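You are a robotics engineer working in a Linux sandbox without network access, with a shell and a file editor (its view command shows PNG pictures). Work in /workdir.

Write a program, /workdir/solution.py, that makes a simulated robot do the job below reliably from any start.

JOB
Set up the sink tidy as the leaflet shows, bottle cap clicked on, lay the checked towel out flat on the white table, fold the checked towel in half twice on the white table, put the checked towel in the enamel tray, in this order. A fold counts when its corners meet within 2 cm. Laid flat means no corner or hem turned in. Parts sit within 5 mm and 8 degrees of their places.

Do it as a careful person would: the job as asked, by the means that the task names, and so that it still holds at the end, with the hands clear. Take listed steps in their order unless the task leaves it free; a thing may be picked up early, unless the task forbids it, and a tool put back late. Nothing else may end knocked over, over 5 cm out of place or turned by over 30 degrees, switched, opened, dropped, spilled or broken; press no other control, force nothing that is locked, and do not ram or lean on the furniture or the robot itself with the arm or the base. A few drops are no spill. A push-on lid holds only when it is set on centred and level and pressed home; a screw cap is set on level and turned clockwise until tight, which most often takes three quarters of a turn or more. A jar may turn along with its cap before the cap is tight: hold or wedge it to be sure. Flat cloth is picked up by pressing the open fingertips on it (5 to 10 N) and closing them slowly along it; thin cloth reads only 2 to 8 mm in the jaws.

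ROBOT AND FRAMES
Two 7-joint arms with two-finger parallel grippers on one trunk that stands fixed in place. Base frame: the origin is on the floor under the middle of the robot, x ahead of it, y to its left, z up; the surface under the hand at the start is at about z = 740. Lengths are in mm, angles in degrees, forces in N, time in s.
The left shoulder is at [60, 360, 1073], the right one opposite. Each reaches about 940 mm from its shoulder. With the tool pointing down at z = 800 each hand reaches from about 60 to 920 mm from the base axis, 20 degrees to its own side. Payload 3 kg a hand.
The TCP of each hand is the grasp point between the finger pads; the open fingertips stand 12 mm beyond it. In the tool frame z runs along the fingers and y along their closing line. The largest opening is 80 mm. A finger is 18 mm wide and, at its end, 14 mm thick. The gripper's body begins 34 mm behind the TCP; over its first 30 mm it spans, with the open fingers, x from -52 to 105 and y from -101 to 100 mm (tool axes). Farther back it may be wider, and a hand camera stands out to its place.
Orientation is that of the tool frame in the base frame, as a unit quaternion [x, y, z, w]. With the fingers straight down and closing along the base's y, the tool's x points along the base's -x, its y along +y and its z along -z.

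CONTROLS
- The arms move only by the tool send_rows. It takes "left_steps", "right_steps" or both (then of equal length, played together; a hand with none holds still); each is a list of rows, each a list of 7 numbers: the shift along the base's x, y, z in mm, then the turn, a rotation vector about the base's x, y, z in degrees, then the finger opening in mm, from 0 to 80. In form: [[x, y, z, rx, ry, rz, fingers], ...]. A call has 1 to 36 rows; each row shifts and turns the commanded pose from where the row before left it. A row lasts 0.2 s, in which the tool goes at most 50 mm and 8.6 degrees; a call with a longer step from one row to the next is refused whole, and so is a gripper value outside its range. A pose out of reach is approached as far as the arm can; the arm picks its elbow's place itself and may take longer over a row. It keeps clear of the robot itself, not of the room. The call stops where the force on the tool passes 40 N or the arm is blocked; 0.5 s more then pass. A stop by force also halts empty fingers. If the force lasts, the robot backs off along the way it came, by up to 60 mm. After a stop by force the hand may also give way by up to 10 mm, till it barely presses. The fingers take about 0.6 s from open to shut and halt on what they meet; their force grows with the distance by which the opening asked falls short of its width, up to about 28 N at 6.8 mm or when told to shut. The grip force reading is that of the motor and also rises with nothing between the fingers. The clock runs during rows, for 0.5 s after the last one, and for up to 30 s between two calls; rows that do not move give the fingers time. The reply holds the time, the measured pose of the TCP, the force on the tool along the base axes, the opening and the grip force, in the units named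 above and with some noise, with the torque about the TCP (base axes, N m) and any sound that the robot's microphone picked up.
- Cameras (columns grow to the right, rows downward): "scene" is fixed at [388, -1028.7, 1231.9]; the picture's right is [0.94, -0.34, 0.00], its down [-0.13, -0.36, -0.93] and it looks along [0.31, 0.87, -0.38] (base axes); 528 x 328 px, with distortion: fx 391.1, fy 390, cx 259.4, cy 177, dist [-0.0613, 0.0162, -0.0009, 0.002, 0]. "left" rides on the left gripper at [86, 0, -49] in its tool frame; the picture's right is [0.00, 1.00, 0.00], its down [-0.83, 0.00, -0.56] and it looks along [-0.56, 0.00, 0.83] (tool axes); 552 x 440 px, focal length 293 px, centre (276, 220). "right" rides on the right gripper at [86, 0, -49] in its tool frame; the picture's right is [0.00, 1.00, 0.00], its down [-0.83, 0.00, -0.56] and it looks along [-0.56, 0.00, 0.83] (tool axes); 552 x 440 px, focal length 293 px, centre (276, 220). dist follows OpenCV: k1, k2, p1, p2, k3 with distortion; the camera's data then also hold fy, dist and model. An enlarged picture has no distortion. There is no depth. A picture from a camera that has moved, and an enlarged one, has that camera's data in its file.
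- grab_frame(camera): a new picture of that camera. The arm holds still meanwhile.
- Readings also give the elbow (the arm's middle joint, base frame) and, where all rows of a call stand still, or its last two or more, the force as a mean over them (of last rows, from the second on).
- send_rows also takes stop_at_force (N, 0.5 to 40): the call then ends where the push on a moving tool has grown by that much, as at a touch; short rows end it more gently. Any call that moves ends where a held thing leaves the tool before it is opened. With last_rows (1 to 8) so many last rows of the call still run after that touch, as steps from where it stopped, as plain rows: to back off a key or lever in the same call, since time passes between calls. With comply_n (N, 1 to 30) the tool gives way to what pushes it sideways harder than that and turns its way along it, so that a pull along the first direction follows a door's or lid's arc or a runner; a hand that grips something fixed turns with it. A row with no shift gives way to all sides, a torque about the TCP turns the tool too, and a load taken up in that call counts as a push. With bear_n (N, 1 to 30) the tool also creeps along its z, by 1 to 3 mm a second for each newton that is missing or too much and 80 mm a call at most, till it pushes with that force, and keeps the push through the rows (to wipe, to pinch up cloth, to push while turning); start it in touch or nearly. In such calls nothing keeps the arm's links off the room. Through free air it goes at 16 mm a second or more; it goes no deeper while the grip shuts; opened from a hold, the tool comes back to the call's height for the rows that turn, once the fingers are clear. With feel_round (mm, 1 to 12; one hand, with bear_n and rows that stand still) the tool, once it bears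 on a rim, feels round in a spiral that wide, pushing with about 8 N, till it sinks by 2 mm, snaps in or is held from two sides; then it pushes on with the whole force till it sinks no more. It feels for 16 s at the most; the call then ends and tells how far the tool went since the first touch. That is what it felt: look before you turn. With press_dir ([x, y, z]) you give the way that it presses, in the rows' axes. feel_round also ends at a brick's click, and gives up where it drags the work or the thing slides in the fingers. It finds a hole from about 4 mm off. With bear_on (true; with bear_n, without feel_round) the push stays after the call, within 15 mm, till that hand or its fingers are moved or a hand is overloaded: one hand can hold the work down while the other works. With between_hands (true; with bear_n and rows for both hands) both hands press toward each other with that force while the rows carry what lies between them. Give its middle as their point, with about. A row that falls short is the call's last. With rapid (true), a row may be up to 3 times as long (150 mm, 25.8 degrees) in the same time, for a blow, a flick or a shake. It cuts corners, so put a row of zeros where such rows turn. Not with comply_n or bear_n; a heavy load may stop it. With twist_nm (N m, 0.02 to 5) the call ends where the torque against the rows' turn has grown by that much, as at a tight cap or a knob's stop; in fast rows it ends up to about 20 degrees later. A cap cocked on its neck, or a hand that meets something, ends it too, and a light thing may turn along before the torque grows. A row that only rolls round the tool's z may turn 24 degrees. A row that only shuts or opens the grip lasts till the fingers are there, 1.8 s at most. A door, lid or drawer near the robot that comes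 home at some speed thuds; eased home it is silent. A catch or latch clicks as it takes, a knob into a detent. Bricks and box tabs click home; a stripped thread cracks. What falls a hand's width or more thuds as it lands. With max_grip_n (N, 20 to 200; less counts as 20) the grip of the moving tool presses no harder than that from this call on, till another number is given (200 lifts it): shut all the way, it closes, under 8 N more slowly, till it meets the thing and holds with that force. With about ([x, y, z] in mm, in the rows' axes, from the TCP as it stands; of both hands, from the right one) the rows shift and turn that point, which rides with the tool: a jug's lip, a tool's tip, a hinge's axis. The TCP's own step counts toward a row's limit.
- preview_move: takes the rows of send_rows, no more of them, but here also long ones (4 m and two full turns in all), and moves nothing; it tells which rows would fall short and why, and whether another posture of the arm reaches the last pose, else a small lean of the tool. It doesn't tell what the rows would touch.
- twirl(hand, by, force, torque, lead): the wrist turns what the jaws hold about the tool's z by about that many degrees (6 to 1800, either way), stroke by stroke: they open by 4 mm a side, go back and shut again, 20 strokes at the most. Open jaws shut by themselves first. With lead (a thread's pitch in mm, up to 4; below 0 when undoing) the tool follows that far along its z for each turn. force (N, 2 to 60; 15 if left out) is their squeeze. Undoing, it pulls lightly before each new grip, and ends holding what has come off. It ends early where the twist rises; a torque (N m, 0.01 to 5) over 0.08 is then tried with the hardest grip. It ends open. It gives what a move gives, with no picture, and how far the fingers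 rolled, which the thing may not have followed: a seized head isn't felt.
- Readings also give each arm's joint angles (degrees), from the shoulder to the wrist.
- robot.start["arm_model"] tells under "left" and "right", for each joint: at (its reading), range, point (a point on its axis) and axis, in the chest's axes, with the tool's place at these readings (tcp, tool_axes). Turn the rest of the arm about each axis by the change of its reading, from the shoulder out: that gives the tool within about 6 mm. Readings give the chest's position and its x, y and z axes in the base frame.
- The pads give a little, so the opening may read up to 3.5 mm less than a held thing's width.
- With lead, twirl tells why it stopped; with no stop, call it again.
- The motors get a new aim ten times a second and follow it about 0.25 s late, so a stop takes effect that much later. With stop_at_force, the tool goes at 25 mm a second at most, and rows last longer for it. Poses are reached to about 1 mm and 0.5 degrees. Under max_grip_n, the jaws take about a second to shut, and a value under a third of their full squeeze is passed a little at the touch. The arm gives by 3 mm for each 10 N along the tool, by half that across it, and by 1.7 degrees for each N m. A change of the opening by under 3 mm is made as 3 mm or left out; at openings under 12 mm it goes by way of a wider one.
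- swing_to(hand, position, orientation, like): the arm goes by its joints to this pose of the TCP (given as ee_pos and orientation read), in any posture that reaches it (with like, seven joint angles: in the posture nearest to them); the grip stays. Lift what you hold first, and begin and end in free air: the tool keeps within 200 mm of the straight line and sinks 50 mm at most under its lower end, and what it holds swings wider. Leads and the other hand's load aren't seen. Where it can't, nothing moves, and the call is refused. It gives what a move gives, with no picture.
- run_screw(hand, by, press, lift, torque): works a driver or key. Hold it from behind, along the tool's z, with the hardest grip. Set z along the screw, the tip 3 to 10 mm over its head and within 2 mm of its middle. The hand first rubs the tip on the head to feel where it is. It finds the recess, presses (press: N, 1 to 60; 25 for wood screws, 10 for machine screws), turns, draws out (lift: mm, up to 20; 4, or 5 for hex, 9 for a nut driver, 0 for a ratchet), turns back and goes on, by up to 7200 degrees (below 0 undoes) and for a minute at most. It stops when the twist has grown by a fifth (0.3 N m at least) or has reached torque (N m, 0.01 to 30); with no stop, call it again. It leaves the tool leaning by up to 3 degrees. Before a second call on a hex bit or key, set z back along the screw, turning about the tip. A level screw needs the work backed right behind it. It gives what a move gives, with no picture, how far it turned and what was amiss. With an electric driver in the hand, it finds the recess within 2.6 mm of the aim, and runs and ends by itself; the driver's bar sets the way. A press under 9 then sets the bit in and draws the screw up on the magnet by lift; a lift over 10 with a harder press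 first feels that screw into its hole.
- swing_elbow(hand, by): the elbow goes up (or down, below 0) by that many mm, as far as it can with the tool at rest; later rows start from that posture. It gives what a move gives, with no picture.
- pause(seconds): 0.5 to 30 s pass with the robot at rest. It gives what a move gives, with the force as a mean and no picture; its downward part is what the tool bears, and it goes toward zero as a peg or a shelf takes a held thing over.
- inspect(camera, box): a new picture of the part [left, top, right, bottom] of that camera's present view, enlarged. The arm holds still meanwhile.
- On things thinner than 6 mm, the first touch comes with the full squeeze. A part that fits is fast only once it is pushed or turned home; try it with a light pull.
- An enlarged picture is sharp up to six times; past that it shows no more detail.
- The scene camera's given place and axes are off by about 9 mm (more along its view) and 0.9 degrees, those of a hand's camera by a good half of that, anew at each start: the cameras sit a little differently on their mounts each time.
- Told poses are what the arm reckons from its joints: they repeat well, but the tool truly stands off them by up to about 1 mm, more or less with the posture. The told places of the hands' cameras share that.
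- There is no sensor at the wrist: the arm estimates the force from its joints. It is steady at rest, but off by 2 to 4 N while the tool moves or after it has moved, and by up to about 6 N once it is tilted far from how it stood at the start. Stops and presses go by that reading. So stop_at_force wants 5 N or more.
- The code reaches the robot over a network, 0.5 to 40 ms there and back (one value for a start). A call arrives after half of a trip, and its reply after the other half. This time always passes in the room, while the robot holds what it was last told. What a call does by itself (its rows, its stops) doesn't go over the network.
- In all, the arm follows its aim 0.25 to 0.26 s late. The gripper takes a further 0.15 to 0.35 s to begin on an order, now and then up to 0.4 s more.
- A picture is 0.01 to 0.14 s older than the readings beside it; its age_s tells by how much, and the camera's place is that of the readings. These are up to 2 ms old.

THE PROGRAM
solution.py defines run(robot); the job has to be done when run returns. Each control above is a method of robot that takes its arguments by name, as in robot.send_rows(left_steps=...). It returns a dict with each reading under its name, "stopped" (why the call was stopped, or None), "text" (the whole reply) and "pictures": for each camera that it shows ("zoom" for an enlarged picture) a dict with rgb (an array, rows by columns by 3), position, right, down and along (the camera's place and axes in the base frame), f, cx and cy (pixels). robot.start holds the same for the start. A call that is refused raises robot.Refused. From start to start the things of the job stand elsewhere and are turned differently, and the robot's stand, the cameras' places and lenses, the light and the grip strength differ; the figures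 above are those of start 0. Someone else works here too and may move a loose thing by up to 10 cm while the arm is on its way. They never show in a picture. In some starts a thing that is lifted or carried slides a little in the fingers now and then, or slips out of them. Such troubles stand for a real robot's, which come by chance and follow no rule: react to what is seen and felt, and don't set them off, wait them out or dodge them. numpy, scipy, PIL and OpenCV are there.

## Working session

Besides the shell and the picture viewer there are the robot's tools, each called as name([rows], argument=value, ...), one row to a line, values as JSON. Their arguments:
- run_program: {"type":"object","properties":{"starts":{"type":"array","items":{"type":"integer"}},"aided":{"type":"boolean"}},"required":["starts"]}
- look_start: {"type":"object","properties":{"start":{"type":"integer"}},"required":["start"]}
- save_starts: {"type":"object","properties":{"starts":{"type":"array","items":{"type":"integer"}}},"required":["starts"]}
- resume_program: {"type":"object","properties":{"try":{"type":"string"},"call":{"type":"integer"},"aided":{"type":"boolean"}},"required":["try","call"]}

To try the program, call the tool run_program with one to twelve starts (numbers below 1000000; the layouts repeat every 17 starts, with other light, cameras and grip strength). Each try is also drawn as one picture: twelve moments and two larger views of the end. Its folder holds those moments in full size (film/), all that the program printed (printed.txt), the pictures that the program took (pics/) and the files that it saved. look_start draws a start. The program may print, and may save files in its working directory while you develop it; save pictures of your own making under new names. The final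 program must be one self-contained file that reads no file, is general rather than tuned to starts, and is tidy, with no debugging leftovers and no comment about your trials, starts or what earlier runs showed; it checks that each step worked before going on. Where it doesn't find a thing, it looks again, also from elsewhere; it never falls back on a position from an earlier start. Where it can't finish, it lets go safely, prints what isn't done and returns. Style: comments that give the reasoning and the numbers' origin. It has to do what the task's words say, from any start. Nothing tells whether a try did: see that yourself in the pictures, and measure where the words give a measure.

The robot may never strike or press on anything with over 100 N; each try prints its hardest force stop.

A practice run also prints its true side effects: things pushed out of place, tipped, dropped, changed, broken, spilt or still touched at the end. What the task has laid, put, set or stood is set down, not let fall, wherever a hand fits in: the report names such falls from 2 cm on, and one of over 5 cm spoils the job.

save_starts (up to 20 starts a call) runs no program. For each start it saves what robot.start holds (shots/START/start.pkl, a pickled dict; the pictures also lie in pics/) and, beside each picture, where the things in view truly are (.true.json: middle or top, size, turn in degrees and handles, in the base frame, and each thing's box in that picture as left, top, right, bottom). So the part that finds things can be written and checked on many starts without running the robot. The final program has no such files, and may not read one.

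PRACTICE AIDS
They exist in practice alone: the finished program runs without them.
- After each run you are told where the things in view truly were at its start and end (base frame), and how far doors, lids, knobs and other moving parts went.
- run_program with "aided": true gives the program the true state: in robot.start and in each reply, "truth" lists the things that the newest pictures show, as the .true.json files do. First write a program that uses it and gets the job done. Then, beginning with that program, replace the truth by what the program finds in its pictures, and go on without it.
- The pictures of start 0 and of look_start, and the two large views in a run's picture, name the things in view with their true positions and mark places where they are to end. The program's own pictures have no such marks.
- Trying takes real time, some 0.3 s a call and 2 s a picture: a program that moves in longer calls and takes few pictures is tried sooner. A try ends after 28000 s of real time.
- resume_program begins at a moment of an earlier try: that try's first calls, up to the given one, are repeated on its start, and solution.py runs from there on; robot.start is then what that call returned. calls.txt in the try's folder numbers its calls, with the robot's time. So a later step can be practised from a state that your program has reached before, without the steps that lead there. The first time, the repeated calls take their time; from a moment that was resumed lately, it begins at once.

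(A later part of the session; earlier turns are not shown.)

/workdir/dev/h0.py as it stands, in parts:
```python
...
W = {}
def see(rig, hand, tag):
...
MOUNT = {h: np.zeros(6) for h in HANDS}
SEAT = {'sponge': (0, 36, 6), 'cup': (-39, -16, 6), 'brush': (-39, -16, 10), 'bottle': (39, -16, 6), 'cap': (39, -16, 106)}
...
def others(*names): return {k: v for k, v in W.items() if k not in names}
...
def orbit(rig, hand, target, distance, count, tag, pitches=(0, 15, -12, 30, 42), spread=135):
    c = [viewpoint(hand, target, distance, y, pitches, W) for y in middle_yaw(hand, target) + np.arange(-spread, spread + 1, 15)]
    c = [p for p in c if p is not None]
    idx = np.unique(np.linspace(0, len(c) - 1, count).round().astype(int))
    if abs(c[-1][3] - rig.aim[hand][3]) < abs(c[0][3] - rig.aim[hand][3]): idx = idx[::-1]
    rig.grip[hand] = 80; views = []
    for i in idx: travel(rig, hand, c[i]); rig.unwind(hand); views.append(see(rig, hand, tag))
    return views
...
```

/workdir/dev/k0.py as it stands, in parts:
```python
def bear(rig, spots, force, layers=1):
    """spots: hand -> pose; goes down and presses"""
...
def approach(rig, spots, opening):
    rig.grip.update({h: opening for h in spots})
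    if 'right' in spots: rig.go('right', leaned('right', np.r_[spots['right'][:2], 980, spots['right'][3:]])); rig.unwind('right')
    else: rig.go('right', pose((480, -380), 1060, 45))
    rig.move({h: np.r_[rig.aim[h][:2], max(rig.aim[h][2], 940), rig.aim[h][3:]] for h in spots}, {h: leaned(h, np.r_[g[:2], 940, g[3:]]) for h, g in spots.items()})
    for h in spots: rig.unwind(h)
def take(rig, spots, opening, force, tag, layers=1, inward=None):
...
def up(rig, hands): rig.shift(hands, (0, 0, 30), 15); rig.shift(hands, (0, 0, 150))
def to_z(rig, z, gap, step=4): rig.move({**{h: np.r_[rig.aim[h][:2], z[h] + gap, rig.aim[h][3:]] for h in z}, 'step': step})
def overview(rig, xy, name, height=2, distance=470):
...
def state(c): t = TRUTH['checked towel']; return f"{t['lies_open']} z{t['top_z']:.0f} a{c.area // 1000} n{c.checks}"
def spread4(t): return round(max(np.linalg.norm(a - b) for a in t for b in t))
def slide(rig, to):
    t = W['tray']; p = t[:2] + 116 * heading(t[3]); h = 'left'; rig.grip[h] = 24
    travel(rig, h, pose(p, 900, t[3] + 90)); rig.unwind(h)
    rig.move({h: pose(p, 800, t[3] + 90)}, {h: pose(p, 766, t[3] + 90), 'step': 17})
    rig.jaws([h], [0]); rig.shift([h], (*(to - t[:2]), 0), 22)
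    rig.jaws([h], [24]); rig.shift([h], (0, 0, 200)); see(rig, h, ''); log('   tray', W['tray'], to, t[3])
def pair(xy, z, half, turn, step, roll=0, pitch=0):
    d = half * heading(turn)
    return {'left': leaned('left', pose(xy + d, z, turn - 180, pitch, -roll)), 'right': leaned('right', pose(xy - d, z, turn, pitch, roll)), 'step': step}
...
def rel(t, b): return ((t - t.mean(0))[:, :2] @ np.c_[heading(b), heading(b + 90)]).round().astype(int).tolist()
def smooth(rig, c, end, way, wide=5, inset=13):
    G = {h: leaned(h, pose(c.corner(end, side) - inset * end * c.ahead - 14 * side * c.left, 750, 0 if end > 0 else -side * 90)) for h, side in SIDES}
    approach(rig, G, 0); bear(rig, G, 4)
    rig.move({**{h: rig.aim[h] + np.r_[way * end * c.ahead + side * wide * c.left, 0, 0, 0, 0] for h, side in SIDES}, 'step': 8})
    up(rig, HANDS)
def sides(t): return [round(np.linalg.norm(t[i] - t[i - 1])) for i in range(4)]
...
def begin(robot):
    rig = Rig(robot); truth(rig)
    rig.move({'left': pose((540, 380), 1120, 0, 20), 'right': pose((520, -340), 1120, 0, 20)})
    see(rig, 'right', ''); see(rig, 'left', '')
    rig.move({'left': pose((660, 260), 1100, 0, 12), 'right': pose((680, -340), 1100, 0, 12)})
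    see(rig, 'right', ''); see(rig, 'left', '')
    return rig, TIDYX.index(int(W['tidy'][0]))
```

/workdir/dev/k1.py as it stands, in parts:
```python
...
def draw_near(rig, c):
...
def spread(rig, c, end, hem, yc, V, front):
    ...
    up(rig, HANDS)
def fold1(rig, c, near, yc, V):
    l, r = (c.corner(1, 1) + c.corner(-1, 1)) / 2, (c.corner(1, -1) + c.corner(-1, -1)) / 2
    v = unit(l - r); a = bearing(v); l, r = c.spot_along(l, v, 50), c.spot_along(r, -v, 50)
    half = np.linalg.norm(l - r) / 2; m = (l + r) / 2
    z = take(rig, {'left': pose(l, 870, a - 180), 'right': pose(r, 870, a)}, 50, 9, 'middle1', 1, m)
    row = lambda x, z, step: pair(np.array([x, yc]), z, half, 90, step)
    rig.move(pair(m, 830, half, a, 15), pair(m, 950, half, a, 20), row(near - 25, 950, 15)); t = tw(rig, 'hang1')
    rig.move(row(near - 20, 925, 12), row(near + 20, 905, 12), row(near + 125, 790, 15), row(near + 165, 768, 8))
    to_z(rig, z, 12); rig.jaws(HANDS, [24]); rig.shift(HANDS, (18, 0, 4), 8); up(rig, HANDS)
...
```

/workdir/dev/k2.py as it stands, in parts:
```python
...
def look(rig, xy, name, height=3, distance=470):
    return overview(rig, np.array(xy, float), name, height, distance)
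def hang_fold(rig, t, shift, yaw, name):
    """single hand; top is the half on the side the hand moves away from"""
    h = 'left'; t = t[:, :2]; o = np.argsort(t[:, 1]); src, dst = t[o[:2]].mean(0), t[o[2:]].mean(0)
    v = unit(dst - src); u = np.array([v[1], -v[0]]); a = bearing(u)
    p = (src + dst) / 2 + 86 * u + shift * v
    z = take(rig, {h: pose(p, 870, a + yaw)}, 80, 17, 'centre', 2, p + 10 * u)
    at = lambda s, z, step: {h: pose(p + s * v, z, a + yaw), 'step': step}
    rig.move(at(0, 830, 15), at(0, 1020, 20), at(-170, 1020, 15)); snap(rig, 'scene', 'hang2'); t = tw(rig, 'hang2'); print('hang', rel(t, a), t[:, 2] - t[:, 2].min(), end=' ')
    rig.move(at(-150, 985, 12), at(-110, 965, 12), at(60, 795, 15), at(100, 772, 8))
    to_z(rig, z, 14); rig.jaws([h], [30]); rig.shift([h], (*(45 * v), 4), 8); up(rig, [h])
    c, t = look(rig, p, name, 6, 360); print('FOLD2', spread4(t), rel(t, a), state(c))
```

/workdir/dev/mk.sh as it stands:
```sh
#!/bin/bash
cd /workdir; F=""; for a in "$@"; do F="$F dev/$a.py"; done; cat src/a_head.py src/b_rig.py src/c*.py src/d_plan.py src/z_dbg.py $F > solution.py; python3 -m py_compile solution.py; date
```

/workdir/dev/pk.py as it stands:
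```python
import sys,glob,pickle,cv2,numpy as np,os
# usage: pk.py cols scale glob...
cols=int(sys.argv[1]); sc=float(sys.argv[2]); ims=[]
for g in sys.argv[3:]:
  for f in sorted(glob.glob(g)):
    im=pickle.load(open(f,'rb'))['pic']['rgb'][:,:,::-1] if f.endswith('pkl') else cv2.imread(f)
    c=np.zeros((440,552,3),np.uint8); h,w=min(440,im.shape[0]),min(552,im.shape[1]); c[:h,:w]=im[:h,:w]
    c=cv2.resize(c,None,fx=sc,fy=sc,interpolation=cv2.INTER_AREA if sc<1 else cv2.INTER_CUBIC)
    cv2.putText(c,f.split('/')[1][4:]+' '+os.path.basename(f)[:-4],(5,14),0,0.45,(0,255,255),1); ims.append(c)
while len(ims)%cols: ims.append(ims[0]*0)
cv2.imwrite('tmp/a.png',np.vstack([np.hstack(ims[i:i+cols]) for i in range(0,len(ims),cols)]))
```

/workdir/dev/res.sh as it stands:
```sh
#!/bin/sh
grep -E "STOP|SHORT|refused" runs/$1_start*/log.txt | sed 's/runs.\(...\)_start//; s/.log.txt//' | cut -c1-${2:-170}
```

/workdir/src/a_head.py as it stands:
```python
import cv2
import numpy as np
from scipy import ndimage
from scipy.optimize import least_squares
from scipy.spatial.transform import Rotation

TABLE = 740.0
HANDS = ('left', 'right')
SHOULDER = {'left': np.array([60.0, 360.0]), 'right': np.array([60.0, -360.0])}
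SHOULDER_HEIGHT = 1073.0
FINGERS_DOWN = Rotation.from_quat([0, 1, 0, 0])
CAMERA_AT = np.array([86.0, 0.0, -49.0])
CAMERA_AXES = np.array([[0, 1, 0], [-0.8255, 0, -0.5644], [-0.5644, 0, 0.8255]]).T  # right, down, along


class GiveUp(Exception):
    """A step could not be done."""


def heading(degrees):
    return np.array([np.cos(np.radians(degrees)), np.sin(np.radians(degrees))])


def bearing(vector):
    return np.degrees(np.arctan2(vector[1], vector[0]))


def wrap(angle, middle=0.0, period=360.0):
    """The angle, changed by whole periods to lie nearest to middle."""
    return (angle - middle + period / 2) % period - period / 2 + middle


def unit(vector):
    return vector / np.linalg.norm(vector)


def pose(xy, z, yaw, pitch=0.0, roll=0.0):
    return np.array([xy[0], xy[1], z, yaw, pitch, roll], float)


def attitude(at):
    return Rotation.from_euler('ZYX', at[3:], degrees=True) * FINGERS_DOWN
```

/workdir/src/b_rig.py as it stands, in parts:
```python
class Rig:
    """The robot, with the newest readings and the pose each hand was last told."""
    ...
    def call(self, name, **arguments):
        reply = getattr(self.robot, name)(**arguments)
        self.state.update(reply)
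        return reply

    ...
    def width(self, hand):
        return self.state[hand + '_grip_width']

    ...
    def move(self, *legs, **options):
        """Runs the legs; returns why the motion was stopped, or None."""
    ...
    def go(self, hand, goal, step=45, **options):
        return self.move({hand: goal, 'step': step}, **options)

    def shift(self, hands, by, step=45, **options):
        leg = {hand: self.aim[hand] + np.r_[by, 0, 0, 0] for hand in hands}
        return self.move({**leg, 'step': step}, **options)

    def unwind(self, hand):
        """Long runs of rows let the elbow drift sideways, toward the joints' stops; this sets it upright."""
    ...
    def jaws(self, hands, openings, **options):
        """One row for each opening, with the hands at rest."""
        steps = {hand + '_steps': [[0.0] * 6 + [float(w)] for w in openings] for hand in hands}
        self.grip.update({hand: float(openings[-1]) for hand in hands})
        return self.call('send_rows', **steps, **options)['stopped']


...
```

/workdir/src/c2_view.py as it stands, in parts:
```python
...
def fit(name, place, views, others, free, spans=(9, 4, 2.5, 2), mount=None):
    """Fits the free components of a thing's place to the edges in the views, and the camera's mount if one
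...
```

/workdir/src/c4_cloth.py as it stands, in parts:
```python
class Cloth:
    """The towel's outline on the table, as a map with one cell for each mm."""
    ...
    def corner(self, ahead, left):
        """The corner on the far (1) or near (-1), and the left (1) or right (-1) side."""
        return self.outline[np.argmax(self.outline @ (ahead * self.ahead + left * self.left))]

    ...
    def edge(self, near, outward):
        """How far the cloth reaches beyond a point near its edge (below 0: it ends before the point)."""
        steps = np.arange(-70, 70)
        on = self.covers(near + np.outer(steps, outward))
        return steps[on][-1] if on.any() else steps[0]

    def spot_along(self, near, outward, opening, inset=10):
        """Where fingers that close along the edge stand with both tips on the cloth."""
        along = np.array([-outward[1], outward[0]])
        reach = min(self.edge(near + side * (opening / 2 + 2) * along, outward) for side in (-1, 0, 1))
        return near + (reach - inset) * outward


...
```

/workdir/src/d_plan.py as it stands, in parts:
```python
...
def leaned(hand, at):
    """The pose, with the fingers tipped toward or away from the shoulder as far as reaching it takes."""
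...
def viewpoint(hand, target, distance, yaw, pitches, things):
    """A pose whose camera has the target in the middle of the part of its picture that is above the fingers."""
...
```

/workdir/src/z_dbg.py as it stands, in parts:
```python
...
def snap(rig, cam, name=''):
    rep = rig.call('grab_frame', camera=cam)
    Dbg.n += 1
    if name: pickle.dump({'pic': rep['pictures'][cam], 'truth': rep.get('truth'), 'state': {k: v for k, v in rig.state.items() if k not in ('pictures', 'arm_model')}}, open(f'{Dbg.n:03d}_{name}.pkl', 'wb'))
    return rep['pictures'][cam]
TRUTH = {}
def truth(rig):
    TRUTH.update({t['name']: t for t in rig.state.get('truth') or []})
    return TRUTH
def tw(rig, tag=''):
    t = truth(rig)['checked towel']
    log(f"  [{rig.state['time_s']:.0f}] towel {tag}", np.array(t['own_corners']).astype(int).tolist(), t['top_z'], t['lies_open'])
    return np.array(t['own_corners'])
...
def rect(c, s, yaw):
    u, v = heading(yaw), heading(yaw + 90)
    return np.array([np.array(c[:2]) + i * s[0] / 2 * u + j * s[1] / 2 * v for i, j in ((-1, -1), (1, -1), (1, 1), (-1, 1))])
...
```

resume_program(try="024_start13", call=72, aided=true)

```text
start 13: the program ran to its end; ended at 231 s after 46 calls; force stops 0; side effects: none; picture: runs/027_start13/film.png
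truly, at the start (base frame, mm): sink tidy middle [422.0, -391.0, 756.0], turned -86.0 degrees; dish sponge middle [534.0, -273.0, 769.0], turned -12.0 degrees; brush cup middle [565.0, -406.0, 773.0], turned 86.0 degrees; pot brush middle [330.0, -244.0, 790.0], turned -163.0 degrees; soap bottle middle [418.0, -130.0, 797.0], turned 108.0 degrees; bottle cap middle [294.0, -412.0, 753.0], turned -124.0 degrees; checked towel middle [533.0, 79.0, 753.0], its own corners [[353.0, 10.0, 741.0], [668.0, -71.0, 741.0], [711.0, 141.0, 742.0], [395.0, 227.0, 741.0]], 39% lying open; white table top [625.0, 70.0, 740.0], turned 90.0 degrees; towel tray top [564.0, 404.0, 744.0], turned -69.0 degrees; enamel tray middle [564.0, 404.0, 754.0], turned -69.0 degrees; sink tidy leaflet middle [820.0, -266.0, 873.0], turned -98.0 degrees
truly, at the end (base frame, mm): sink tidy middle [422.0, -391.0, 756.0], turned -86.0 degrees; dish sponge middle [534.0, -273.0, 769.0], turned -12.0 degrees; brush cup middle [565.0, -406.0, 773.0], turned 86.0 degrees; pot brush middle [330.0, -244.0, 790.0], turned -163.0 degrees; soap bottle middle [418.0, -130.0, 797.0], turned 108.0 degrees; bottle cap middle [294.0, -412.0, 753.0], turned -124.0 degrees; checked towel middle [491.0, 243.0, 746.0], its own corners [[403.0, 107.0, 741.0], [418.0, 118.0, 741.0], [427.0, 120.0, 741.0], [412.0, 139.0, 743.0]], 27% lying open; white table top [625.0, 70.0, 740.0], turned 90.0 degrees; towel tray top [564.0, 703.0, 744.0], turned -69.0 degrees; enamel tray middle [564.0, 703.0, 754.0], turned -69.0 degrees
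FOLD1 [5. 8.] [11.  6.] 0.52 z758 a92 n70
hang [[-21, -7], [1, -6], [18, -1], [3, 14]] [3. 4. 0. 9.] FOLD2 33 [[-12, -14], [3, -3], [12, -1], [-3, 18]] 0.27 z766 a47 n34
```

```bash
cd /workdir; cat runs/027_start13/log.txt | cut -c1-200; grep grab runs/027_start13/calls.txt | tail -5; python3 dev/pk.py 3 1 'runs/027_start13/*.pkl'
```

```text
   bear [[7.3, 9.0], [17.3, 8.4]] [np.float64(747.8), np.float64(750.8)] [[0.21, 0.61, 0.11], [0.01, 0.2, 0.08]]
   held middle1 [2.3, 2.1]
  [165] towel hang1 [[357, -16, 779], [369, -13, 778], [390, 500, 784], [390, 491, 779]] 953.0 0.11
  [182] towel fold1 [[409, -23, 743], [414, -15, 741], [418, 500, 742], [407, 494, 741]] 758.0 0.52
   cloth 92870 70 True [185. 539.] 0 [[413.0, -33.0], [588.0, -24.0], [583.0, 507.0], [410.0, 487.0]]
   bear [[16.5], [16.8]] [np.float64(753.7)] [[0.02, 0.24, 0.08]]
   held centre [3.9]
  [210] towel hang2 [[396, 70, 780], [418, 71, 781], [435, 76, 777], [420, 91, 786]] 1038.0 0.06
  [231] towel fold2 [[403, 107, 741], [418, 118, 741], [427, 120, 741], [412, 139, 743]] 766.0 0.27
   cloth 47689 34 True [187. 274.] 1 [[407.0, 102.0], [575.0, 105.0], [583.0, 366.0], [405.0, 358.0]]
72 139.1 s grab_frame
73 139.1 s grab_frame
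95 182.5 s grab_frame
109 210.5 s grab_frame
118 230.9 s grab_frame
```

View /workdir/tmp/a.png

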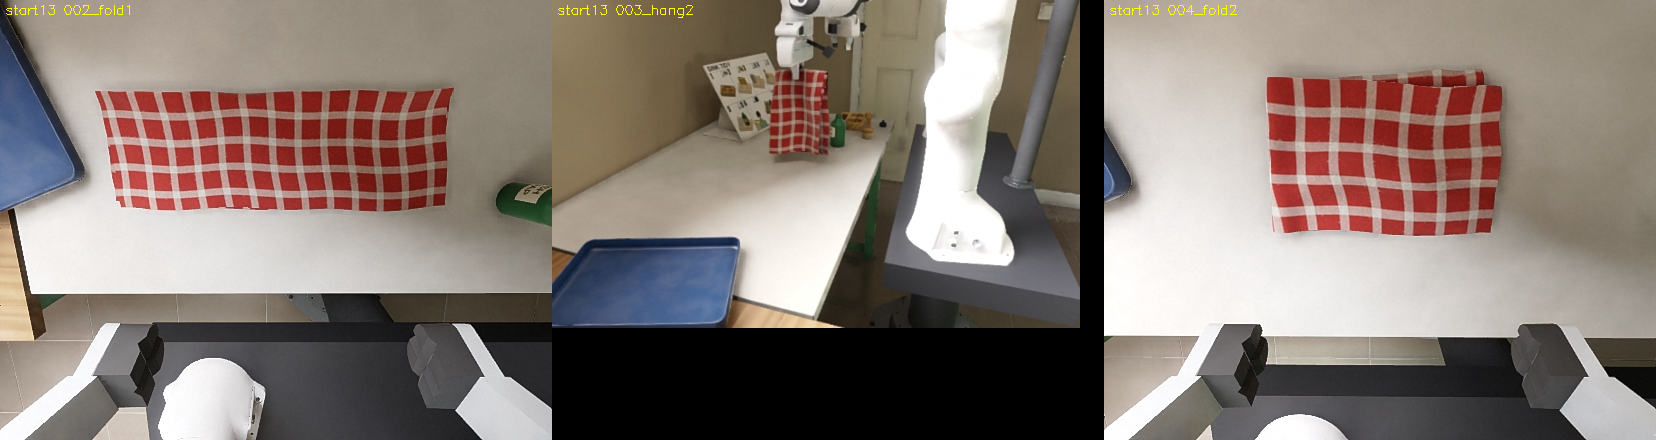

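```bash
cd /workdir; python3 - <<'E'
s=open('dev/k2.py').read()
a=s.index('def hang_fold(')
open('dev/k2.py','w').write(s[:a]+'''def hang_fold(rig, t, way=1, shift=0, yaw=0, across=86, drag=0, start=170, name='fold2', force=17):
    h = 'left'; t = t[:, :2]; o = np.argsort(t[:, 1]); src, dst = t[o[:2]].mean(0), t[o[2:]].mean(0)
    v = unit(dst - src); u = np.array([v[1], -v[0]]); a = bearing(u)
    p = (src + dst) / 2 + across * u + shift * v
    z = take(rig, {h: pose(p, 870, a + yaw)}, 80, force, 'centre', 2, p + 10 * u)
    at = lambda s, z, step: {h: pose(p + way * (s - start) * v, z, a + yaw), 'step': step}
    rig.move(at(start, 830, 15), at(start, 1020, 20), at(0, 1020, 15)); t = tw(rig, 'hang2') if snap(rig, 'scene', 'hang2') else 0; print('hang', rel(t, a), t[:, 2] - t[:, 2].min(), end=' ')
    rig.move(at(20, 985, 12), at(60, 965, 12), at(60 + drag, 965, 14)); t = tw(rig, 'dragged') if snap(rig, 'scene', 'dragged') else 0; print('dragged', rel(t, a), end=' ')
    rig.move(at(230 + drag, 795, 15), at(270 + drag, 772, 8))
    to_z(rig, z, 14); rig.jaws([h], [30]); rig.shift([h], (*(45 * way * v), 4), 8); up(rig, [h])
    c, t = look(rig, p + way * (170 + drag - start) * v, name, 6, 360); print('FOLD2', spread4(t), rel(t, a), state(c))
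''')
E
cat > dev/r.py <<'E'
def run(robot):
    rig = Rig(robot); truth(rig); t = tw(rig)
    hang_fold(rig, t, way=-1)
E
dev/mk.sh h0 k0 k2 r
```

```text
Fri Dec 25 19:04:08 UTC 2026
```

resume_program(try="027_start13", call=95, aided=true)

```text
start 13: the program ran to its end; ended at 235 s after 26 calls; force stops 0; side effects: none; picture: runs/028_start13/film.png
truly, at the start (base frame, mm): sink tidy middle [422.0, -391.0, 756.0], turned -86.0 degrees; dish sponge middle [534.0, -273.0, 769.0], turned -12.0 degrees; brush cup middle [565.0, -406.0, 773.0], turned 86.0 degrees; pot brush middle [330.0, -244.0, 790.0], turned -163.0 degrees; soap bottle middle [418.0, -130.0, 797.0], turned 108.0 degrees; bottle cap middle [294.0, -412.0, 753.0], turned -124.0 degrees; checked towel middle [533.0, 79.0, 753.0], its own corners [[353.0, 10.0, 741.0], [668.0, -71.0, 741.0], [711.0, 141.0, 742.0], [395.0, 227.0, 741.0]], 39% lying open; white table top [625.0, 70.0, 740.0], turned 90.0 degrees; towel tray top [564.0, 404.0, 744.0], turned -69.0 degrees; enamel tray middle [564.0, 404.0, 754.0], turned -69.0 degrees; sink tidy leaflet middle [820.0, -266.0, 873.0], turned -98.0 degrees
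truly, at the end (base frame, mm): sink tidy middle [422.0, -391.0, 756.0], turned -86.0 degrees; dish sponge middle [534.0, -273.0, 769.0], turned -12.0 degrees; brush cup middle [565.0, -406.0, 773.0], turned 86.0 degrees; pot brush middle [330.0, -244.0, 790.0], turned -163.0 degrees; soap bottle middle [418.0, -130.0, 797.0], turned 108.0 degrees; bottle cap middle [294.0, -412.0, 753.0], turned -124.0 degrees; checked towel middle [489.0, 231.0, 744.0], its own corners [[390.0, 343.0, 741.0], [400.0, 344.0, 743.0], [426.0, 362.0, 744.0], [419.0, 362.0, 745.0]], 29% lying open; white table top [625.0, 70.0, 740.0], turned 90.0 degrees; towel tray top [564.0, 703.0, 744.0], turned -69.0 degrees; enamel tray middle [564.0, 703.0, 754.0], turned -69.0 degrees
hang [[-27, -19], [-1, 1], [23, 5], [4, 13]] [ 6.  5.  0. 10.] dragged [[-20, -9], [-4, -4], [24, 8], [0, 6]] FOLD2 41 [[-19, -10], [-9, -9], [17, 9], [10, 9]] 0.29 z761 a49 n38
```

```bash
cd /workdir; sed -i 's/way=-1)/way=-1, drag=130, start=260)/' dev/r.py; dev/mk.sh h0 k0 k2 r
```

```text
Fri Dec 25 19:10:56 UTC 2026
```

resume_program(try="027_start13", call=95, aided=true)

```text
start 13: the program ran to its end; ended at 239 s after 27 calls; force stops 0; side effects: none; picture: runs/029_start13/film.png
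truly, at the start (base frame, mm): sink tidy middle [422.0, -391.0, 756.0], turned -86.0 degrees; dish sponge middle [534.0, -273.0, 769.0], turned -12.0 degrees; brush cup middle [565.0, -406.0, 773.0], turned 86.0 degrees; pot brush middle [330.0, -244.0, 790.0], turned -163.0 degrees; soap bottle middle [418.0, -130.0, 797.0], turned 108.0 degrees; bottle cap middle [294.0, -412.0, 753.0], turned -124.0 degrees; checked towel middle [533.0, 79.0, 753.0], its own corners [[353.0, 10.0, 741.0], [668.0, -71.0, 741.0], [711.0, 141.0, 742.0], [395.0, 227.0, 741.0]], 39% lying open; white table top [625.0, 70.0, 740.0], turned 90.0 degrees; towel tray top [564.0, 404.0, 744.0], turned -69.0 degrees; enamel tray middle [564.0, 404.0, 754.0], turned -69.0 degrees; sink tidy leaflet middle [820.0, -266.0, 873.0], turned -98.0 degrees
truly, at the end (base frame, mm): sink tidy middle [422.0, -391.0, 756.0], turned -86.0 degrees; dish sponge middle [534.0, -273.0, 769.0], turned -12.0 degrees; brush cup middle [565.0, -406.0, 773.0], turned 86.0 degrees; pot brush middle [330.0, -244.0, 790.0], turned -163.0 degrees; soap bottle middle [418.0, -130.0, 797.0], turned 108.0 degrees; bottle cap middle [294.0, -412.0, 753.0], turned -124.0 degrees; checked towel middle [491.0, 192.0, 745.0], its own corners [[393.0, 311.0, 741.0], [416.0, 314.0, 743.0], [424.0, 318.0, 745.0], [417.0, 320.0, 746.0]], 27% lying open; white table top [625.0, 70.0, 740.0], turned 90.0 degrees; towel tray top [564.0, 703.0, 744.0], turned -69.0 degrees; enamel tray middle [564.0, 703.0, 754.0], turned -69.0 degrees
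hang [[-19, -6], [2, -12], [17, -1], [0, 18]] [ 2.  2.  0. 10.] dragged [[-19, -13], [2, -7], [17, 11], [1, 9]] FOLD2 32 [[-19, -5], [4, -2], [11, 2], [4, 4]] 0.27 z774 a48 n31
```

```bash
cd /workdir; python3 - <<'E'
s=open('dev/k1.py').read()
a=s.index('def fold1(')
open('dev/k3.py','w').write(s[:a]+'''def peek(rig, tag, b):
    snap(rig, 'scene', tag); t = tw(rig, tag); print(tag, rel(t, b), end=' '); return t
def fold1(rig, c, front, near, yc, V):
    l, r = (c.corner(1, 1) + c.corner(-1, 1)) / 2, (c.corner(1, -1) + c.corner(-1, -1)) / 2
    v = unit(l - r); a = bearing(v); l, r = c.spot_along(l, v, 50), c.spot_along(r, -v, 50)
    half = np.linalg.norm(l - r) / 2; m = (l + r) / 2
    z = take(rig, {'left': pose(l, 870, a - 180), 'right': pose(r, 870, a)}, 50, 9, 'middle1', 1, m)
    row = lambda x, z, step: pair(np.array([x, yc]), z, half, 90, step)
    rig.move(pair(m, 830, half, a, 15), pair(m, 950, half, a, 20), row(front - 25, 950, 20))
    rig.move(row(front - 25, 880, 15), row(front + 80, 850, 15), row(near + 125, 790, 15), row(near + 165, 768, 8))
    to_z(rig, z, 12); rig.jaws(HANDS, [24]); rig.shift(HANDS, (18, 0, 4), 8); up(rig, HANDS)
def lay(rig, edge, hem, way, floor, top, tag):
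    """wipes the hanging towel over an edge (a point, at height top) and lays it along way, the hems ending hem mm beyond the edge"""
    h = 'left'; b = bearing(way) - 90
    at = lambda s, z, step: {h: leaned(h, pose(edge + s * way, z, b)), 'step': step}
    rig.move(at(-30, top + 280, 20)); rig.unwind(h); peek(rig, 'hang' + tag, b)
    rig.move(at(-30, top + 205, 15), at(90, top + 160, 15), at(hem + 190, floor + 55, 15), at(hem + 230, floor + 32, 8))
    rig.jaws([h], [30]); rig.shift([h], (*(V['push'] * way), 4), 8); up(rig, [h])
def fold2(rig, c, t, front, y, V):
    h = 'left'; t = t[:, :2]; o = np.argsort(t[:, 1]); src, dst = t[o[:2]].mean(0), t[o[2:]].mean(0)
    v = unit(dst - src); u = np.array([v[1], -v[0]]); a = bearing(u)
    p = (src + dst) / 2 + V['across'] * u
    take(rig, {h: pose(p, 870, a - 180 + V['yaw'])}, 80, 17, 'centre', 2, p + 10 * u)
    rig.move({h: np.r_[p, 830, rig.aim[h][3:]], 'step': 15}, {h: np.r_[p, 1020, rig.aim[h][3:]], 'step': 20})
    lay(rig, np.array([front, y]), 45, heading(0), TABLE, TABLE, '2')
def regrip(rig, c, kind):
    h = 'left'; u = c.ahead; p = c.middle + 125 * u; p = p + c.edge(p, u) * u
    def close(wide, drift):
        n = int(wide // 5); steps = [[*(drift * wide / 2 / n * u), 0, 0, 0, 0, wide * (1 - k / n)] for k in range(1, n + 1)]
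        half = n * 2 // 3
        rig.call('send_rows', left_steps=[[float(x) for x in r] for r in steps[:half]]); snap(rig, h, 'closing')
        rig.call('send_rows', left_steps=[[float(x) for x in r] for r in steps[half:]] + [[0.0] * 7] * 3); rig.aim[h][:2] += drift * wide / 2 * u; rig.grip[h] = 0
    if kind == 'A':
        G = {h: pose(p - 14 * u, 870, c.turn - 180)}; take(rig, G, 80, 24, 'tube', 4, c.middle); rig.aim[h][3] = c.turn - 180; return 90
    inner, wide, drift, force = kind
    G = {h: pose(p - (inner - wide / 2) * u, 870, c.turn - 90, 0, -2.5)}
    approach(rig, G, wide); bear(rig, G, force, 4); snap(rig, h, 'pinned'); close(wide, drift); snap(rig, h, 'shut')
    rig.shift([h], (0, 0, 30), 10); snap(rig, h, 'regrip'); return 0
def towel(rig):
    front = TRUTH['white table']['top'][0] - 365; near = np.clip(380, front + 35, front + 60)
    left = max([rect(W['tidy'], (156, 110), W['tidy'][3])[:, 1].max()] + [W[k][1] + 30 for k in SEAT])
    yc = max(left + 345, 100)
    home = W['tray'].copy()
    rig.go('left', pose((480, 420), 1080, 0))
    views = orbit(rig, 'right', W['tidy'][:3] + [0, 0, 32], 240, 4, ''); fit('tidy', W['tidy'], views, others('tidy'), (0, 1, 3), (16, 9, 4, 2.5, 2, 2), MOUNT['right'])
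    rig.go('right', pose((480, -380), 1060, 45))
    right = rect(home, (235, 320), home[3])[:, 1].min(); need = yc + 290 - right
    if need > 0: slide(rig, home[:2] + [0, need])
    c, t = overview(rig, np.array(TRUTH['checked towel']['corners']).mean(0)[:2], 'pleated')
    mid = np.array([near + 177, yc])
    if draw_near(rig, c): c, t = overview(rig, c.middle - [60, 0], 'pleated')
    spread(rig, c, 1, near + 354, yc, V, front)
    c, t = overview(rig, mid, 'pass'); print('pass', state(c), sides(t), len(c.squares), end='; ')
    if c.area < 177000 or V['smooth']:
        smooth(rig, c, 1, 25, 8); c, t = overview(rig, c.middle + [20, 0], 'drag'); print('drag', state(c), sides(t), end='; ')
    if c.area < 165000: return
    fold1(rig, c, front, near + 15, yc, V)
    c, t = overview(rig, np.array([near + 100, yc]), 'fold1', 3); print('\\nFOLD1', (t[1] - t[0])[:2].astype(int), (t[2] - t[3])[:2].astype(int), state(c))
    if c.area < 70000 or c.size[1] < 480: return
    y = max(right - 150, left + 150)
    fold2(rig, c, t, front, y, V)
    c, t = overview(rig, np.array([front + 175, y]), 'fold2', 6, 360); print('FOLD2', V['yaw'], spread4(t), rel(t, -90), state(c))
    if spread4(t) > 60: return
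    rig.go('right', pose((480, -380), 1060, 45))
    if need > 0: slide(rig, home[:2])
    turned = regrip(rig, c, V['regrip']); print('regrip', V['regrip'], rig.width('left'), end=' ')
    h = 'left'; rig.move({h: np.r_[rig.aim[h][:2] - 110 * c.ahead, 960, rig.aim[h][3], 0, 0], 'step': 18}, {h: np.r_[rig.aim[h][:2] - 150 * c.ahead, 1046, rig.aim[h][3], 0, 0], 'step': 18})
    t = W['tray']; way = heading(t[3] + 90)
    lay(rig, t[:2] - 158 * way, 25, way, TABLE + 4, TABLE + 26, '3')
    rig.go(h, viewpoint(h, t[:3], 340, 0, (20, 12, 4), {})); c = Cloth(see(rig, h, 'loaded'), 8); b = t[3]; t = tw(rig, 'loaded'); print('LOADED', spread4(t), rel(t, b), state(c))
ORDER = [1, 4, 7, 12, 13, 15, 0, 9]
V = dict(flap=26, across=86, gap=24, open=70, push=40)
def run(robot):
    try:
        rig, s = begin(robot); k = ORDER.index(s)
        V['pull'] = (-25, -15)[k % 2]; V['smooth'] = k % 4 < 2
        V['yaw'] = (0, -3, -6, -10)[k // 2]
        V['regrip'] = ((45, 66, -1, 8), (55, 66, 1, 10), (60, 76, 0, 10), (35, 56, -1, 8))[k % 4]
        towel(rig)
    except GiveUp as e: print('GAVE UP', e)
''')
E
dev/mk.sh h0 k0 k3
```

```text
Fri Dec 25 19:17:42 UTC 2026
```

run_program(starts=[1,4,7,12,13,15,0,9], aided=true)

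```text
start 1: the program ran to its end; ended at 265 s after 147 calls; force stops 0; side effects: none; picture: runs/030_start1/film.png
truly, at the start (base frame, mm): sink tidy middle [646.0, -353.0, 756.0], turned 104.0 degrees; dish sponge middle [804.0, -208.0, 769.0], turned 76.0 degrees; brush cup middle [484.0, -126.0, 773.0], turned 142.0 degrees; pot brush middle [471.0, -431.0, 790.0], turned -110.0 degrees; soap bottle middle [797.0, -317.0, 797.0], turned 29.0 degrees; bottle cap middle [691.0, -201.0, 753.0], turned 121.0 degrees; checked towel middle [659.0, 128.0, 753.0], its own corners [[506.0, 11.0, 741.0], [832.0, 25.0, 741.0], [812.0, 240.0, 743.0], [484.0, 232.0, 741.0]], 39% lying open; white table top [775.0, 70.0, 740.0], turned 90.0 degrees; towel tray top [650.0, 488.0, 744.0], turned -78.0 degrees; enamel tray middle [650.0, 488.0, 754.0], turned -78.0 degrees
truly, at the end (base frame, mm): sink tidy middle [646.0, -353.0, 756.0], turned 104.0 degrees; dish sponge middle [804.0, -208.0, 769.0], turned 76.0 degrees; brush cup middle [484.0, -126.0, 773.0], turned 142.0 degrees; pot brush middle [471.0, -431.0, 790.0], turned -110.0 degrees; soap bottle middle [797.0, -317.0, 797.0], turned 29.0 degrees; bottle cap middle [691.0, -201.0, 753.0], turned 121.0 degrees; checked towel middle [588.0, 188.0, 746.0], its own corners [[472.0, 93.0, 741.0], [430.0, 156.0, 741.0], [463.0, 115.0, 745.0], [471.0, 126.0, 746.0]], 28% lying open; white table top [775.0, 70.0, 740.0], turned 90.0 degrees; enamel tray middle [650.0, 687.0, 754.0], turned -78.0 degrees
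near 80 3.0 pass 0.93 z759 a166 n131 [512, 345, 496, 306] 89; drag 0.93 z759 a166 n131 [512, 345, 496, 306]; 
FOLD1 [ 0 -1] [-31  -3] 0.53 z759 a92 n79
hang2 [[11, 36], [-19, -7], [8, -13], [-1, -17]] FOLD2 0 76 [[30, 13], [-34, -29], [8, 4], [-3, 12]] 0.28 z775 a48 n38

start 4: the program ran to its end; ended at 242 s after 122 calls; force stops 0; side effects: none; picture: runs/030_start4/film.png
truly, at the start (base frame, mm): sink tidy middle [568.0, -382.0, 756.0], turned -89.0 degrees; dish sponge middle [447.0, -419.0, 769.0], turned 113.0 degrees; brush cup middle [608.0, -208.0, 773.0], turned 59.0 degrees; pot brush middle [591.0, -505.0, 790.0], turned 111.0 degrees; soap bottle middle [777.0, -445.0, 797.0], turned -57.0 degrees; bottle cap middle [786.0, -341.0, 753.0], turned 35.0 degrees; checked towel middle [617.0, 6.0, 753.0], its own corners [[466.0, -114.0, 741.0], [791.0, -97.0, 741.0], [768.0, 119.0, 743.0], [440.0, 108.0, 741.0]], 40% lying open; white table top [775.0, 20.0, 740.0], turned 90.0 degrees; towel tray top [621.0, 330.0, 744.0], turned -92.0 degrees; enamel tray middle [621.0, 330.0, 754.0], turned -92.0 degrees
truly, at the end (base frame, mm): sink tidy middle [568.0, -382.0, 756.0], turned -89.0 degrees; dish sponge middle [447.0, -419.0, 769.0], turned 113.0 degrees; brush cup middle [608.0, -208.0, 773.0], turned 59.0 degrees; pot brush middle [591.0, -505.0, 790.0], turned 111.0 degrees; soap bottle middle [777.0, -445.0, 797.0], turned -57.0 degrees; bottle cap middle [786.0, -341.0, 753.0], turned 35.0 degrees; checked towel middle [596.0, 56.0, 746.0], its own corners [[497.0, -46.0, 741.0], [466.0, -30.0, 741.0], [452.0, 6.0, 741.0], [462.0, 19.0, 744.0]], 29% lying open; white table top [775.0, 20.0, 740.0],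 turned 90.0 degrees; towel tray top [621.0, 579.0, 744.0], turned -92.0 degrees; enamel tray middle [621.0, 579.0, 754.0], turned -92.0 degrees
pass 0.95 z771 a169 n132 [511, 348, 506, 316] 93; drag 0.96 z762 a172 n136 [513, 353, 506, 329]; 
FOLD1 [ 0 -5] [-31  -5] 0.53 z758 a93 n77
hang2 [[20, 40], [8, 25], [-5, -29], [-22, -35]] FOLD2 0 74 [[33, 28], [17, -3], [-19, -17], [-32, -7]] 0.29 z776 a50 n44

start 7: the program ran to its end; ended at 296 s after 154 calls; force stops 0; side effects: none; picture: runs/030_start7/film.png
truly, at the start (base frame, mm): sink tidy middle [502.0, -379.0, 756.0], turned -31.0 degrees; dish sponge middle [674.0, -426.0, 769.0], turned 11.0 degrees; brush cup middle [532.0, -203.0, 773.0], turned -119.0 degrees; pot brush middle [433.0, -514.0, 790.0], turned 130.0 degrees; soap bottle middle [699.0, -209.0, 797.0], turned -104.0 degrees; bottle cap middle [743.0, -335.0, 753.0], turned -171.0 degrees; checked towel middle [579.0, 33.0, 753.0], its own corners [[400.0, -35.0, 741.0], [715.0, -116.0, 741.0], [758.0, 95.0, 746.0], [443.0, 183.0, 741.0]], 39% lying open; white table top [725.0, 20.0, 740.0], turned 90.0 degrees; towel tray top [568.0, 336.0, 744.0], turned -77.0 degrees; enamel tray middle [568.0, 336.0, 754.0], turned -77.0 degrees
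truly, at the end (base frame, mm): sink tidy middle [502.0, -379.0, 756.0], turned -31.0 degrees; dish sponge middle [674.0, -426.0, 769.0], turned 11.0 degrees; brush cup middle [532.0, -203.0, 773.0], turned -119.0 degrees; pot brush middle [433.0, -514.0, 790.0], turned 130.0 degrees; soap bottle middle [700.0, -209.0, 797.0], turned -103.0 degrees; bottle cap middle [743.0, -335.0, 753.0], turned -171.0 degrees; checked towel middle [595.0, 347.0, 750.0], its own corners [[507.0, 253.0, 745.0], [493.0, 241.0, 747.0], [483.0, 248.0, 747.0], [492.0, 250.0, 750.0]], 26% lying open; white table top [725.0, 20.0, 740.0], turned 90.0 degrees; towel tray top [567.0, 336.0, 744.0], turned -77.0 degrees; enamel tray middle [567.0, 336.0, 754.0], turned -77.0 degrees
pass 0.98 z751 a175 n140 [512, 348, 500, 346] 95; drag 1.0 z745 a178 n140 [509, 353, 512, 351]; 
FOLD1 [-2  9] [3 9] 0.52 z756 a89 n71
hang2 [[-13, 14], [-7, 6], [11, -12], [10, -10]] FOLD2 -3 53 [[-39, 8], [13, -2], [12, -8], [13, 1]] 0.25 z777 a43 n33
regrip (60, 76, 0, 10) 5.1 hang3 [[-5, 32], [6, -7], [0, -12], [-2, -13]] LOADED 25 [[-2, 14], [7, -2], [-2, -10], [-2, -1]] 0.26 z773 a45 n38

start 12: the program ran to its end; ended at 307 s after 164 calls; force stops 0; side effects: none; picture: runs/030_start12/film.png
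truly, at the start (base frame, mm): sink tidy middle [569.0, -488.0, 756.0], turned 111.0 degrees; dish sponge middle [574.0, -193.0, 769.0], turned 39.0 degrees; brush cup middle [502.0, -340.0, 773.0], turned 87.0 degrees; pot brush middle [410.0, -201.0, 790.0], turned -48.0 degrees; soap bottle middle [622.0, -300.0, 797.0], turned -16.0 degrees; bottle cap middle [409.0, -362.0, 753.0], turned 29.0 degrees; checked towel middle [635.0, 89.0, 753.0], its own corners [[447.0, 47.0, 741.0], [748.0, -78.0, 741.0], [820.0, 126.0, 743.0], [520.0, 257.0, 741.0]], 40% lying open; white table top [725.0, 20.0, 740.0], turned 90.0 degrees; towel tray top [602.0, 428.0, 744.0], turned -72.0 degrees; enamel tray middle [602.0, 428.0, 754.0], turned -72.0 degrees
truly, at the end (base frame, mm): sink tidy middle [569.0, -488.0, 756.0], turned 111.0 degrees; dish sponge middle [574.0, -193.0, 769.0], turned 39.0 degrees; brush cup middle [502.0, -340.0, 773.0], turned 87.0 degrees; pot brush middle [410.0, -201.0, 790.0], turned -48.0 degrees; soap bottle middle [622.0, -300.0, 797.0], turned -16.0 degrees; bottle cap middle [409.0, -362.0, 753.0], turned 29.0 degrees; checked towel middle [610.0, 442.0, 749.0], its own corners [[518.0, 309.0, 745.0], [475.0, 373.0, 745.0], [508.0, 337.0, 746.0], [521.0, 341.0, 748.0]], 28% lying open; white table top [725.0, 20.0, 740.0], turned 90.0 degrees; towel tray top [611.0, 431.0, 744.0], turned -72.0 degrees; enamel tray middle [611.0, 431.0, 754.0], turned -72.0 degrees
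pass 0.98 z759 a176 n140 [509, 348, 494, 344] 94; drag 0.99 z747 a179 n140 [511, 353, 510, 351]; 
FOLD1 [-2  8] [3 7] 0.52 z756 a90 n72
hang2 [[10, 6], [-28, 21], [10, -12], [9, -14]] FOLD2 -3 52 [[8, 2], [-32, -16], [12, 6], [13, 10]] 0.27 z776 a46 n36
regrip (35, 56, -1, 8) 3.9 hang3 [[30, -13], [-31, 30], [1, -8], [0, -9]] LOADED 77 [[33, 2], [-41, -19], [4, 1], [4, 15]] 0.28 z778 a50 n40

start 13: the program ran to its end; ended at 245 s after 128 calls; force stops 5, the hardest at 40 N; side effects: none; picture: runs/030_start13/film.png
truly, at the start (base frame, mm): sink tidy middle [422.0, -391.0, 756.0], turned -86.0 degrees; dish sponge middle [534.0, -273.0, 769.0], turned -12.0 degrees; brush cup middle [565.0, -406.0, 773.0], turned 86.0 degrees; pot brush middle [330.0, -244.0, 790.0], turned -163.0 degrees; soap bottle middle [418.0, -130.0, 797.0], turned 108.0 degrees; bottle cap middle [294.0, -412.0, 753.0], turned -124.0 degrees; checked towel middle [533.0, 79.0, 753.0], its own corners [[353.0, 10.0, 741.0], [668.0, -71.0, 741.0], [711.0, 141.0, 742.0], [395.0, 227.0, 741.0]], 39% lying open; white table top [625.0, 70.0, 740.0], turned 90.0 degrees; towel tray top [564.0, 404.0, 744.0], turned -69.0 degrees; enamel tray middle [564.0, 404.0, 754.0], turned -69.0 degrees; sink tidy leaflet middle [820.0, -266.0, 873.0], turned -98.0 degrees
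truly, at the end (base frame, mm): sink tidy middle [422.0, -391.0, 756.0], turned -86.0 degrees; dish sponge middle [534.0, -273.0, 769.0], turned -12.0 degrees; brush cup middle [565.0, -406.0, 773.0], turned 86.0 degrees; pot brush middle [330.0, -244.0, 790.0], turned -163.0 degrees; soap bottle middle [418.0, -130.0, 797.0], turned 108.0 degrees; bottle cap middle [294.0, -412.0, 753.0], turned -124.0 degrees; checked towel middle [430.0, 81.0, 748.0], its own corners [[370.0, 14.0, 741.0], [299.0, 44.0, 741.0], [296.0, 3.0, 741.0], [284.0, 17.0, 754.0]], 29% lying open; white table top [625.0, 70.0, 740.0], turned 90.0 degrees; towel tray top [564.0, 702.0, 744.0], turned -69.0 degrees; enamel tray middle [564.0, 702.0, 754.0], turned -69.0 degrees
pass 0.9 z769 a161 n127 [451, 344, 488, 302] 87; drag 0.94 z764 a168 n132 [454, 352, 490, 329]; 
FOLD1 [  0 -10] [-15  32] 0.5 z769 a89 n70
hang2 [[10, 3], [-8, 14], [15, -4], [-17, -13]] FOLD2 -6 87 [[6, 58], [-24, -13], [16, -16], [2, -28]] 0.29 z777 a52 n47

start 15: the program ran to its end; ended at 160 s after 87 calls; force stops 0; side effects: none; picture: runs/030_start15/film.png
truly, at the start (base frame, mm): sink tidy middle [461.0, -420.0, 756.0], turned -55.0 degrees; dish sponge middle [648.0, -459.0, 769.0], turned 70.0 degrees; brush cup middle [460.0, -197.0, 773.0], turned -39.0 degrees; pot brush middle [680.0, -266.0, 790.0], turned 75.0 degrees; soap bottle middle [771.0, -427.0, 797.0], turned -33.0 degrees; bottle cap middle [616.0, -207.0, 753.0], turned 78.0 degrees; checked towel middle [589.0, 123.0, 753.0], its own corners [[475.0, -31.0, 741.0], [784.0, 72.0, 741.0], [708.0, 272.0, 743.0], [391.0, 177.0, 741.0]], 39% lying open; white table top [725.0, 70.0, 740.0], turned 90.0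 degrees; towel tray top [685.0, 453.0, 744.0], turned -88.0 degrees; enamel tray middle [685.0, 453.0, 754.0], turned -88.0 degrees
truly, at the end (base frame, mm): sink tidy middle [461.0, -420.0, 756.0], turned -55.0 degrees; dish sponge middle [648.0, -459.0, 769.0], turned 70.0 degrees; brush cup middle [460.0, -197.0, 773.0], turned -39.0 degrees; pot brush middle [680.0, -266.0, 790.0], turned 75.0 degrees; soap bottle middle [771.0, -427.0, 797.0], turned -33.0 degrees; bottle cap middle [616.0, -207.0, 753.0], turned 78.0 degrees; checked towel middle [623.0, 163.0, 742.0], its own corners [[473.0, -117.0, 741.0], [702.0, -48.0, 741.0], [773.0, 415.0, 743.0], [435.0, 399.0, 741.0]], 90% lying open; white table top [725.0, 70.0, 740.0], turned 90.0 degrees; towel tray top [685.0, 592.0, 744.0], turned -88.0 degrees; enamel tray middle [685.0, 592.0, 754.0], turned -88.0 degrees
near 55 8.1 pass 0.89 z772 a159 n124 [511, 239, 477, 317] 85; drag 0.9 z760 a160 n126 [517, 239, 468, 338];

start 0: the program ran to its end; ended at 232 s after 121 calls; force stops 0; side effects: none; picture: runs/030_start0/film.png
truly, at the start (base frame, mm): sink tidy middle [501.0, -283.0, 756.0], turned 154.0 degrees; dish sponge middle [700.0, -323.0, 769.0], turned -46.0 degrees; brush cup middle [405.0, -141.0, 773.0], turned -103.0 degrees; pot brush middle [437.0, -440.0, 790.0], turned 97.0 degrees; soap bottle middle [525.0, -425.0, 797.0], turned -146.0 degrees; bottle cap middle [484.0, -151.0, 753.0], turned 22.0 degrees; checked towel middle [543.0, 118.0, 753.0], its own corners [[408.0, -19.0, 741.0], [729.0, 38.0, 741.0], [683.0, 244.0, 741.0], [356.0, 197.0, 741.0]], 39% lying open; white table top [675.0, 70.0, 740.0], turned 90.0 degrees; towel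 tray top [580.0, 492.0, 744.0], turned -73.0 degrees; sink tidy leaflet middle [865.0, -258.0, 873.0], turned -86.0 degrees; enamel tray middle [580.0, 492.0, 754.0], turned -73.0 degrees
truly, at the end (base frame, mm): sink tidy middle [501.0, -283.0, 756.0], turned 154.0 degrees; dish sponge middle [700.0, -323.0, 769.0], turned -46.0 degrees; brush cup middle [405.0, -141.0, 773.0], turned -103.0 degrees; pot brush middle [437.0, -440.0, 790.0], turned 97.0 degrees; soap bottle middle [525.0, -425.0, 797.0], turned -146.0 degrees; bottle cap middle [484.0, -151.0, 753.0], turned 22.0 degrees; checked towel middle [487.0, 182.0, 748.0], its own corners [[360.0, 142.0, 741.0], [359.0, 182.0, 741.0], [346.0, 114.0, 741.0], [369.0, 88.0, 741.0]], 27% lying open; white table top [675.0, 70.0, 740.0], turned 90.0 degrees; towel tray top [579.0, 682.0, 744.0], turned -73.0 degrees; enamel tray middle [579.0, 682.0, 754.0], turned -73.0 degrees
pass 0.96 z769 a170 n133 [512, 348, 489, 331] 93; drag 0.97 z758 a173 n134 [511, 352, 484, 346]; 
FOLD1 [-2  7] [5 4] 0.51 z755 a90 n70
hang2 [[1, 18], [-26, 22], [7, -16], [19, -25]] FOLD2 -10 95 [[-10, 2], [-50, 0], [18, -12], [44, 10]] 0.27 z771 a45 n40

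start 9: the program ran to its end; ended at 232 s after 121 calls; force stops 0; side effects: none; picture: runs/030_start9/film.png
truly, at the start (base frame, mm): sink tidy middle [607.0, -199.0, 756.0], turned 22.0 degrees; dish sponge middle [711.0, -361.0, 769.0], turned 92.0 degrees; brush cup middle [454.0, -204.0, 773.0], turned 21.0 degrees; pot brush middle [613.0, -357.0, 790.0], turned 174.0 degrees; soap bottle middle [570.0, -459.0, 797.0], turned 115.0 degrees; bottle cap middle [339.0, -458.0, 753.0], turned 97.0 degrees; checked towel middle [565.0, 65.0, 753.0], its own corners [[374.0, 39.0, 741.0], [664.0, -111.0, 741.0], [754.0, 87.0, 743.0], [465.0, 242.0, 741.0]], 39% lying open; white table top [675.0, 20.0, 740.0], turned 90.0 degrees; towel tray top [630.0, 354.0, 744.0], turned -98.0 degrees; sink tidy leaflet middle [891.0, -318.0, 873.0], turned -80.0 degrees; enamel tray middle [630.0, 354.0, 754.0], turned -98.0 degrees
truly, at the end (base frame, mm): sink tidy middle [607.0, -199.0, 756.0], turned 22.0 degrees; dish sponge middle [711.0, -361.0, 769.0], turned 92.0 degrees; brush cup middle [454.0, -204.0, 773.0], turned 21.0 degrees; pot brush middle [613.0, -357.0, 790.0], turned 174.0 degrees; soap bottle middle [570.0, -459.0, 797.0], turned 115.0 degrees; bottle cap middle [339.0, -458.0, 753.0], turned 97.0 degrees; checked towel middle [495.0, 51.0, 745.0], its own corners [[376.0, -17.0, 741.0], [363.0, -10.0, 744.0], [399.0, -75.0, 749.0], [382.0, -40.0, 741.0]], 30% lying open; white table top [675.0, 20.0, 740.0], turned 90.0 degrees; towel tray top [629.0, 655.0, 744.0], turned -98.0 degrees; enamel tray middle [629.0, 655.0, 754.0], turned -98.0 degrees
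pass 0.95 z772 a169 n133 [513, 346, 483, 308] 93; drag 0.97 z757 a173 n133 [512, 349, 491, 315]; 
FOLD1 [ 0 -3] [-33  -6] 0.54 z759 a93 n79
hang2 [[-14, 15], [-12, -6], [18, 11], [9, -21]] FOLD2 -10 74 [[-18, -4], [-26, -17], [40, 19], [4, 2]] 0.3 z769 a49 n42
```

```bash
cd /workdir; dev/res.sh 030 200 | awk -F: 's[$1]++<2'; python3 dev/pk.py 6 0.55 'runs/030_start*/*_pass.pkl' 'runs/030_start*/*_fold2.pkl' 'runs/030_start7/*hang2.pkl' 'runs/030_start12/*hang2.pkl' 'runs/030_start0/*hang2.pkl' 'runs/030_start7/*pinned.pkl' 'runs/030_start7/*closing.pkl' 'runs/030_start7/*shut.pkl' 'runs/030_start7/*regrip.pkl' 'runs/030_start7/*hang3.pkl' 'runs/030_start7/*loaded.pkl'
```

```text
0:   unwind refused left it found no way there; nothing moved
1:   unwind refused left it found no way there; nothing moved
1:   SHORT [784.0, 20.0, 980.0, 0.0, -11.0, 6.0] ['right hand 4 (row 4: the arm is stretched; short by 3.0 mm and 2.0 degrees)']
12:   unwind refused left it found no way there; nothing moved
13:   STOP stopped in row 2 (left hand): the force on the tool passed its limit at 40 N (the readings [[442.0, 239.0, 755.0, -188.0, 0.0, -0.0]]
13:   STOP stopped in row 2 (left hand): the force on the tool passed its limit at 40 N (the readings [[443.0, 239.0, 754.0, -188.0, 0.0, -0.0]]
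```

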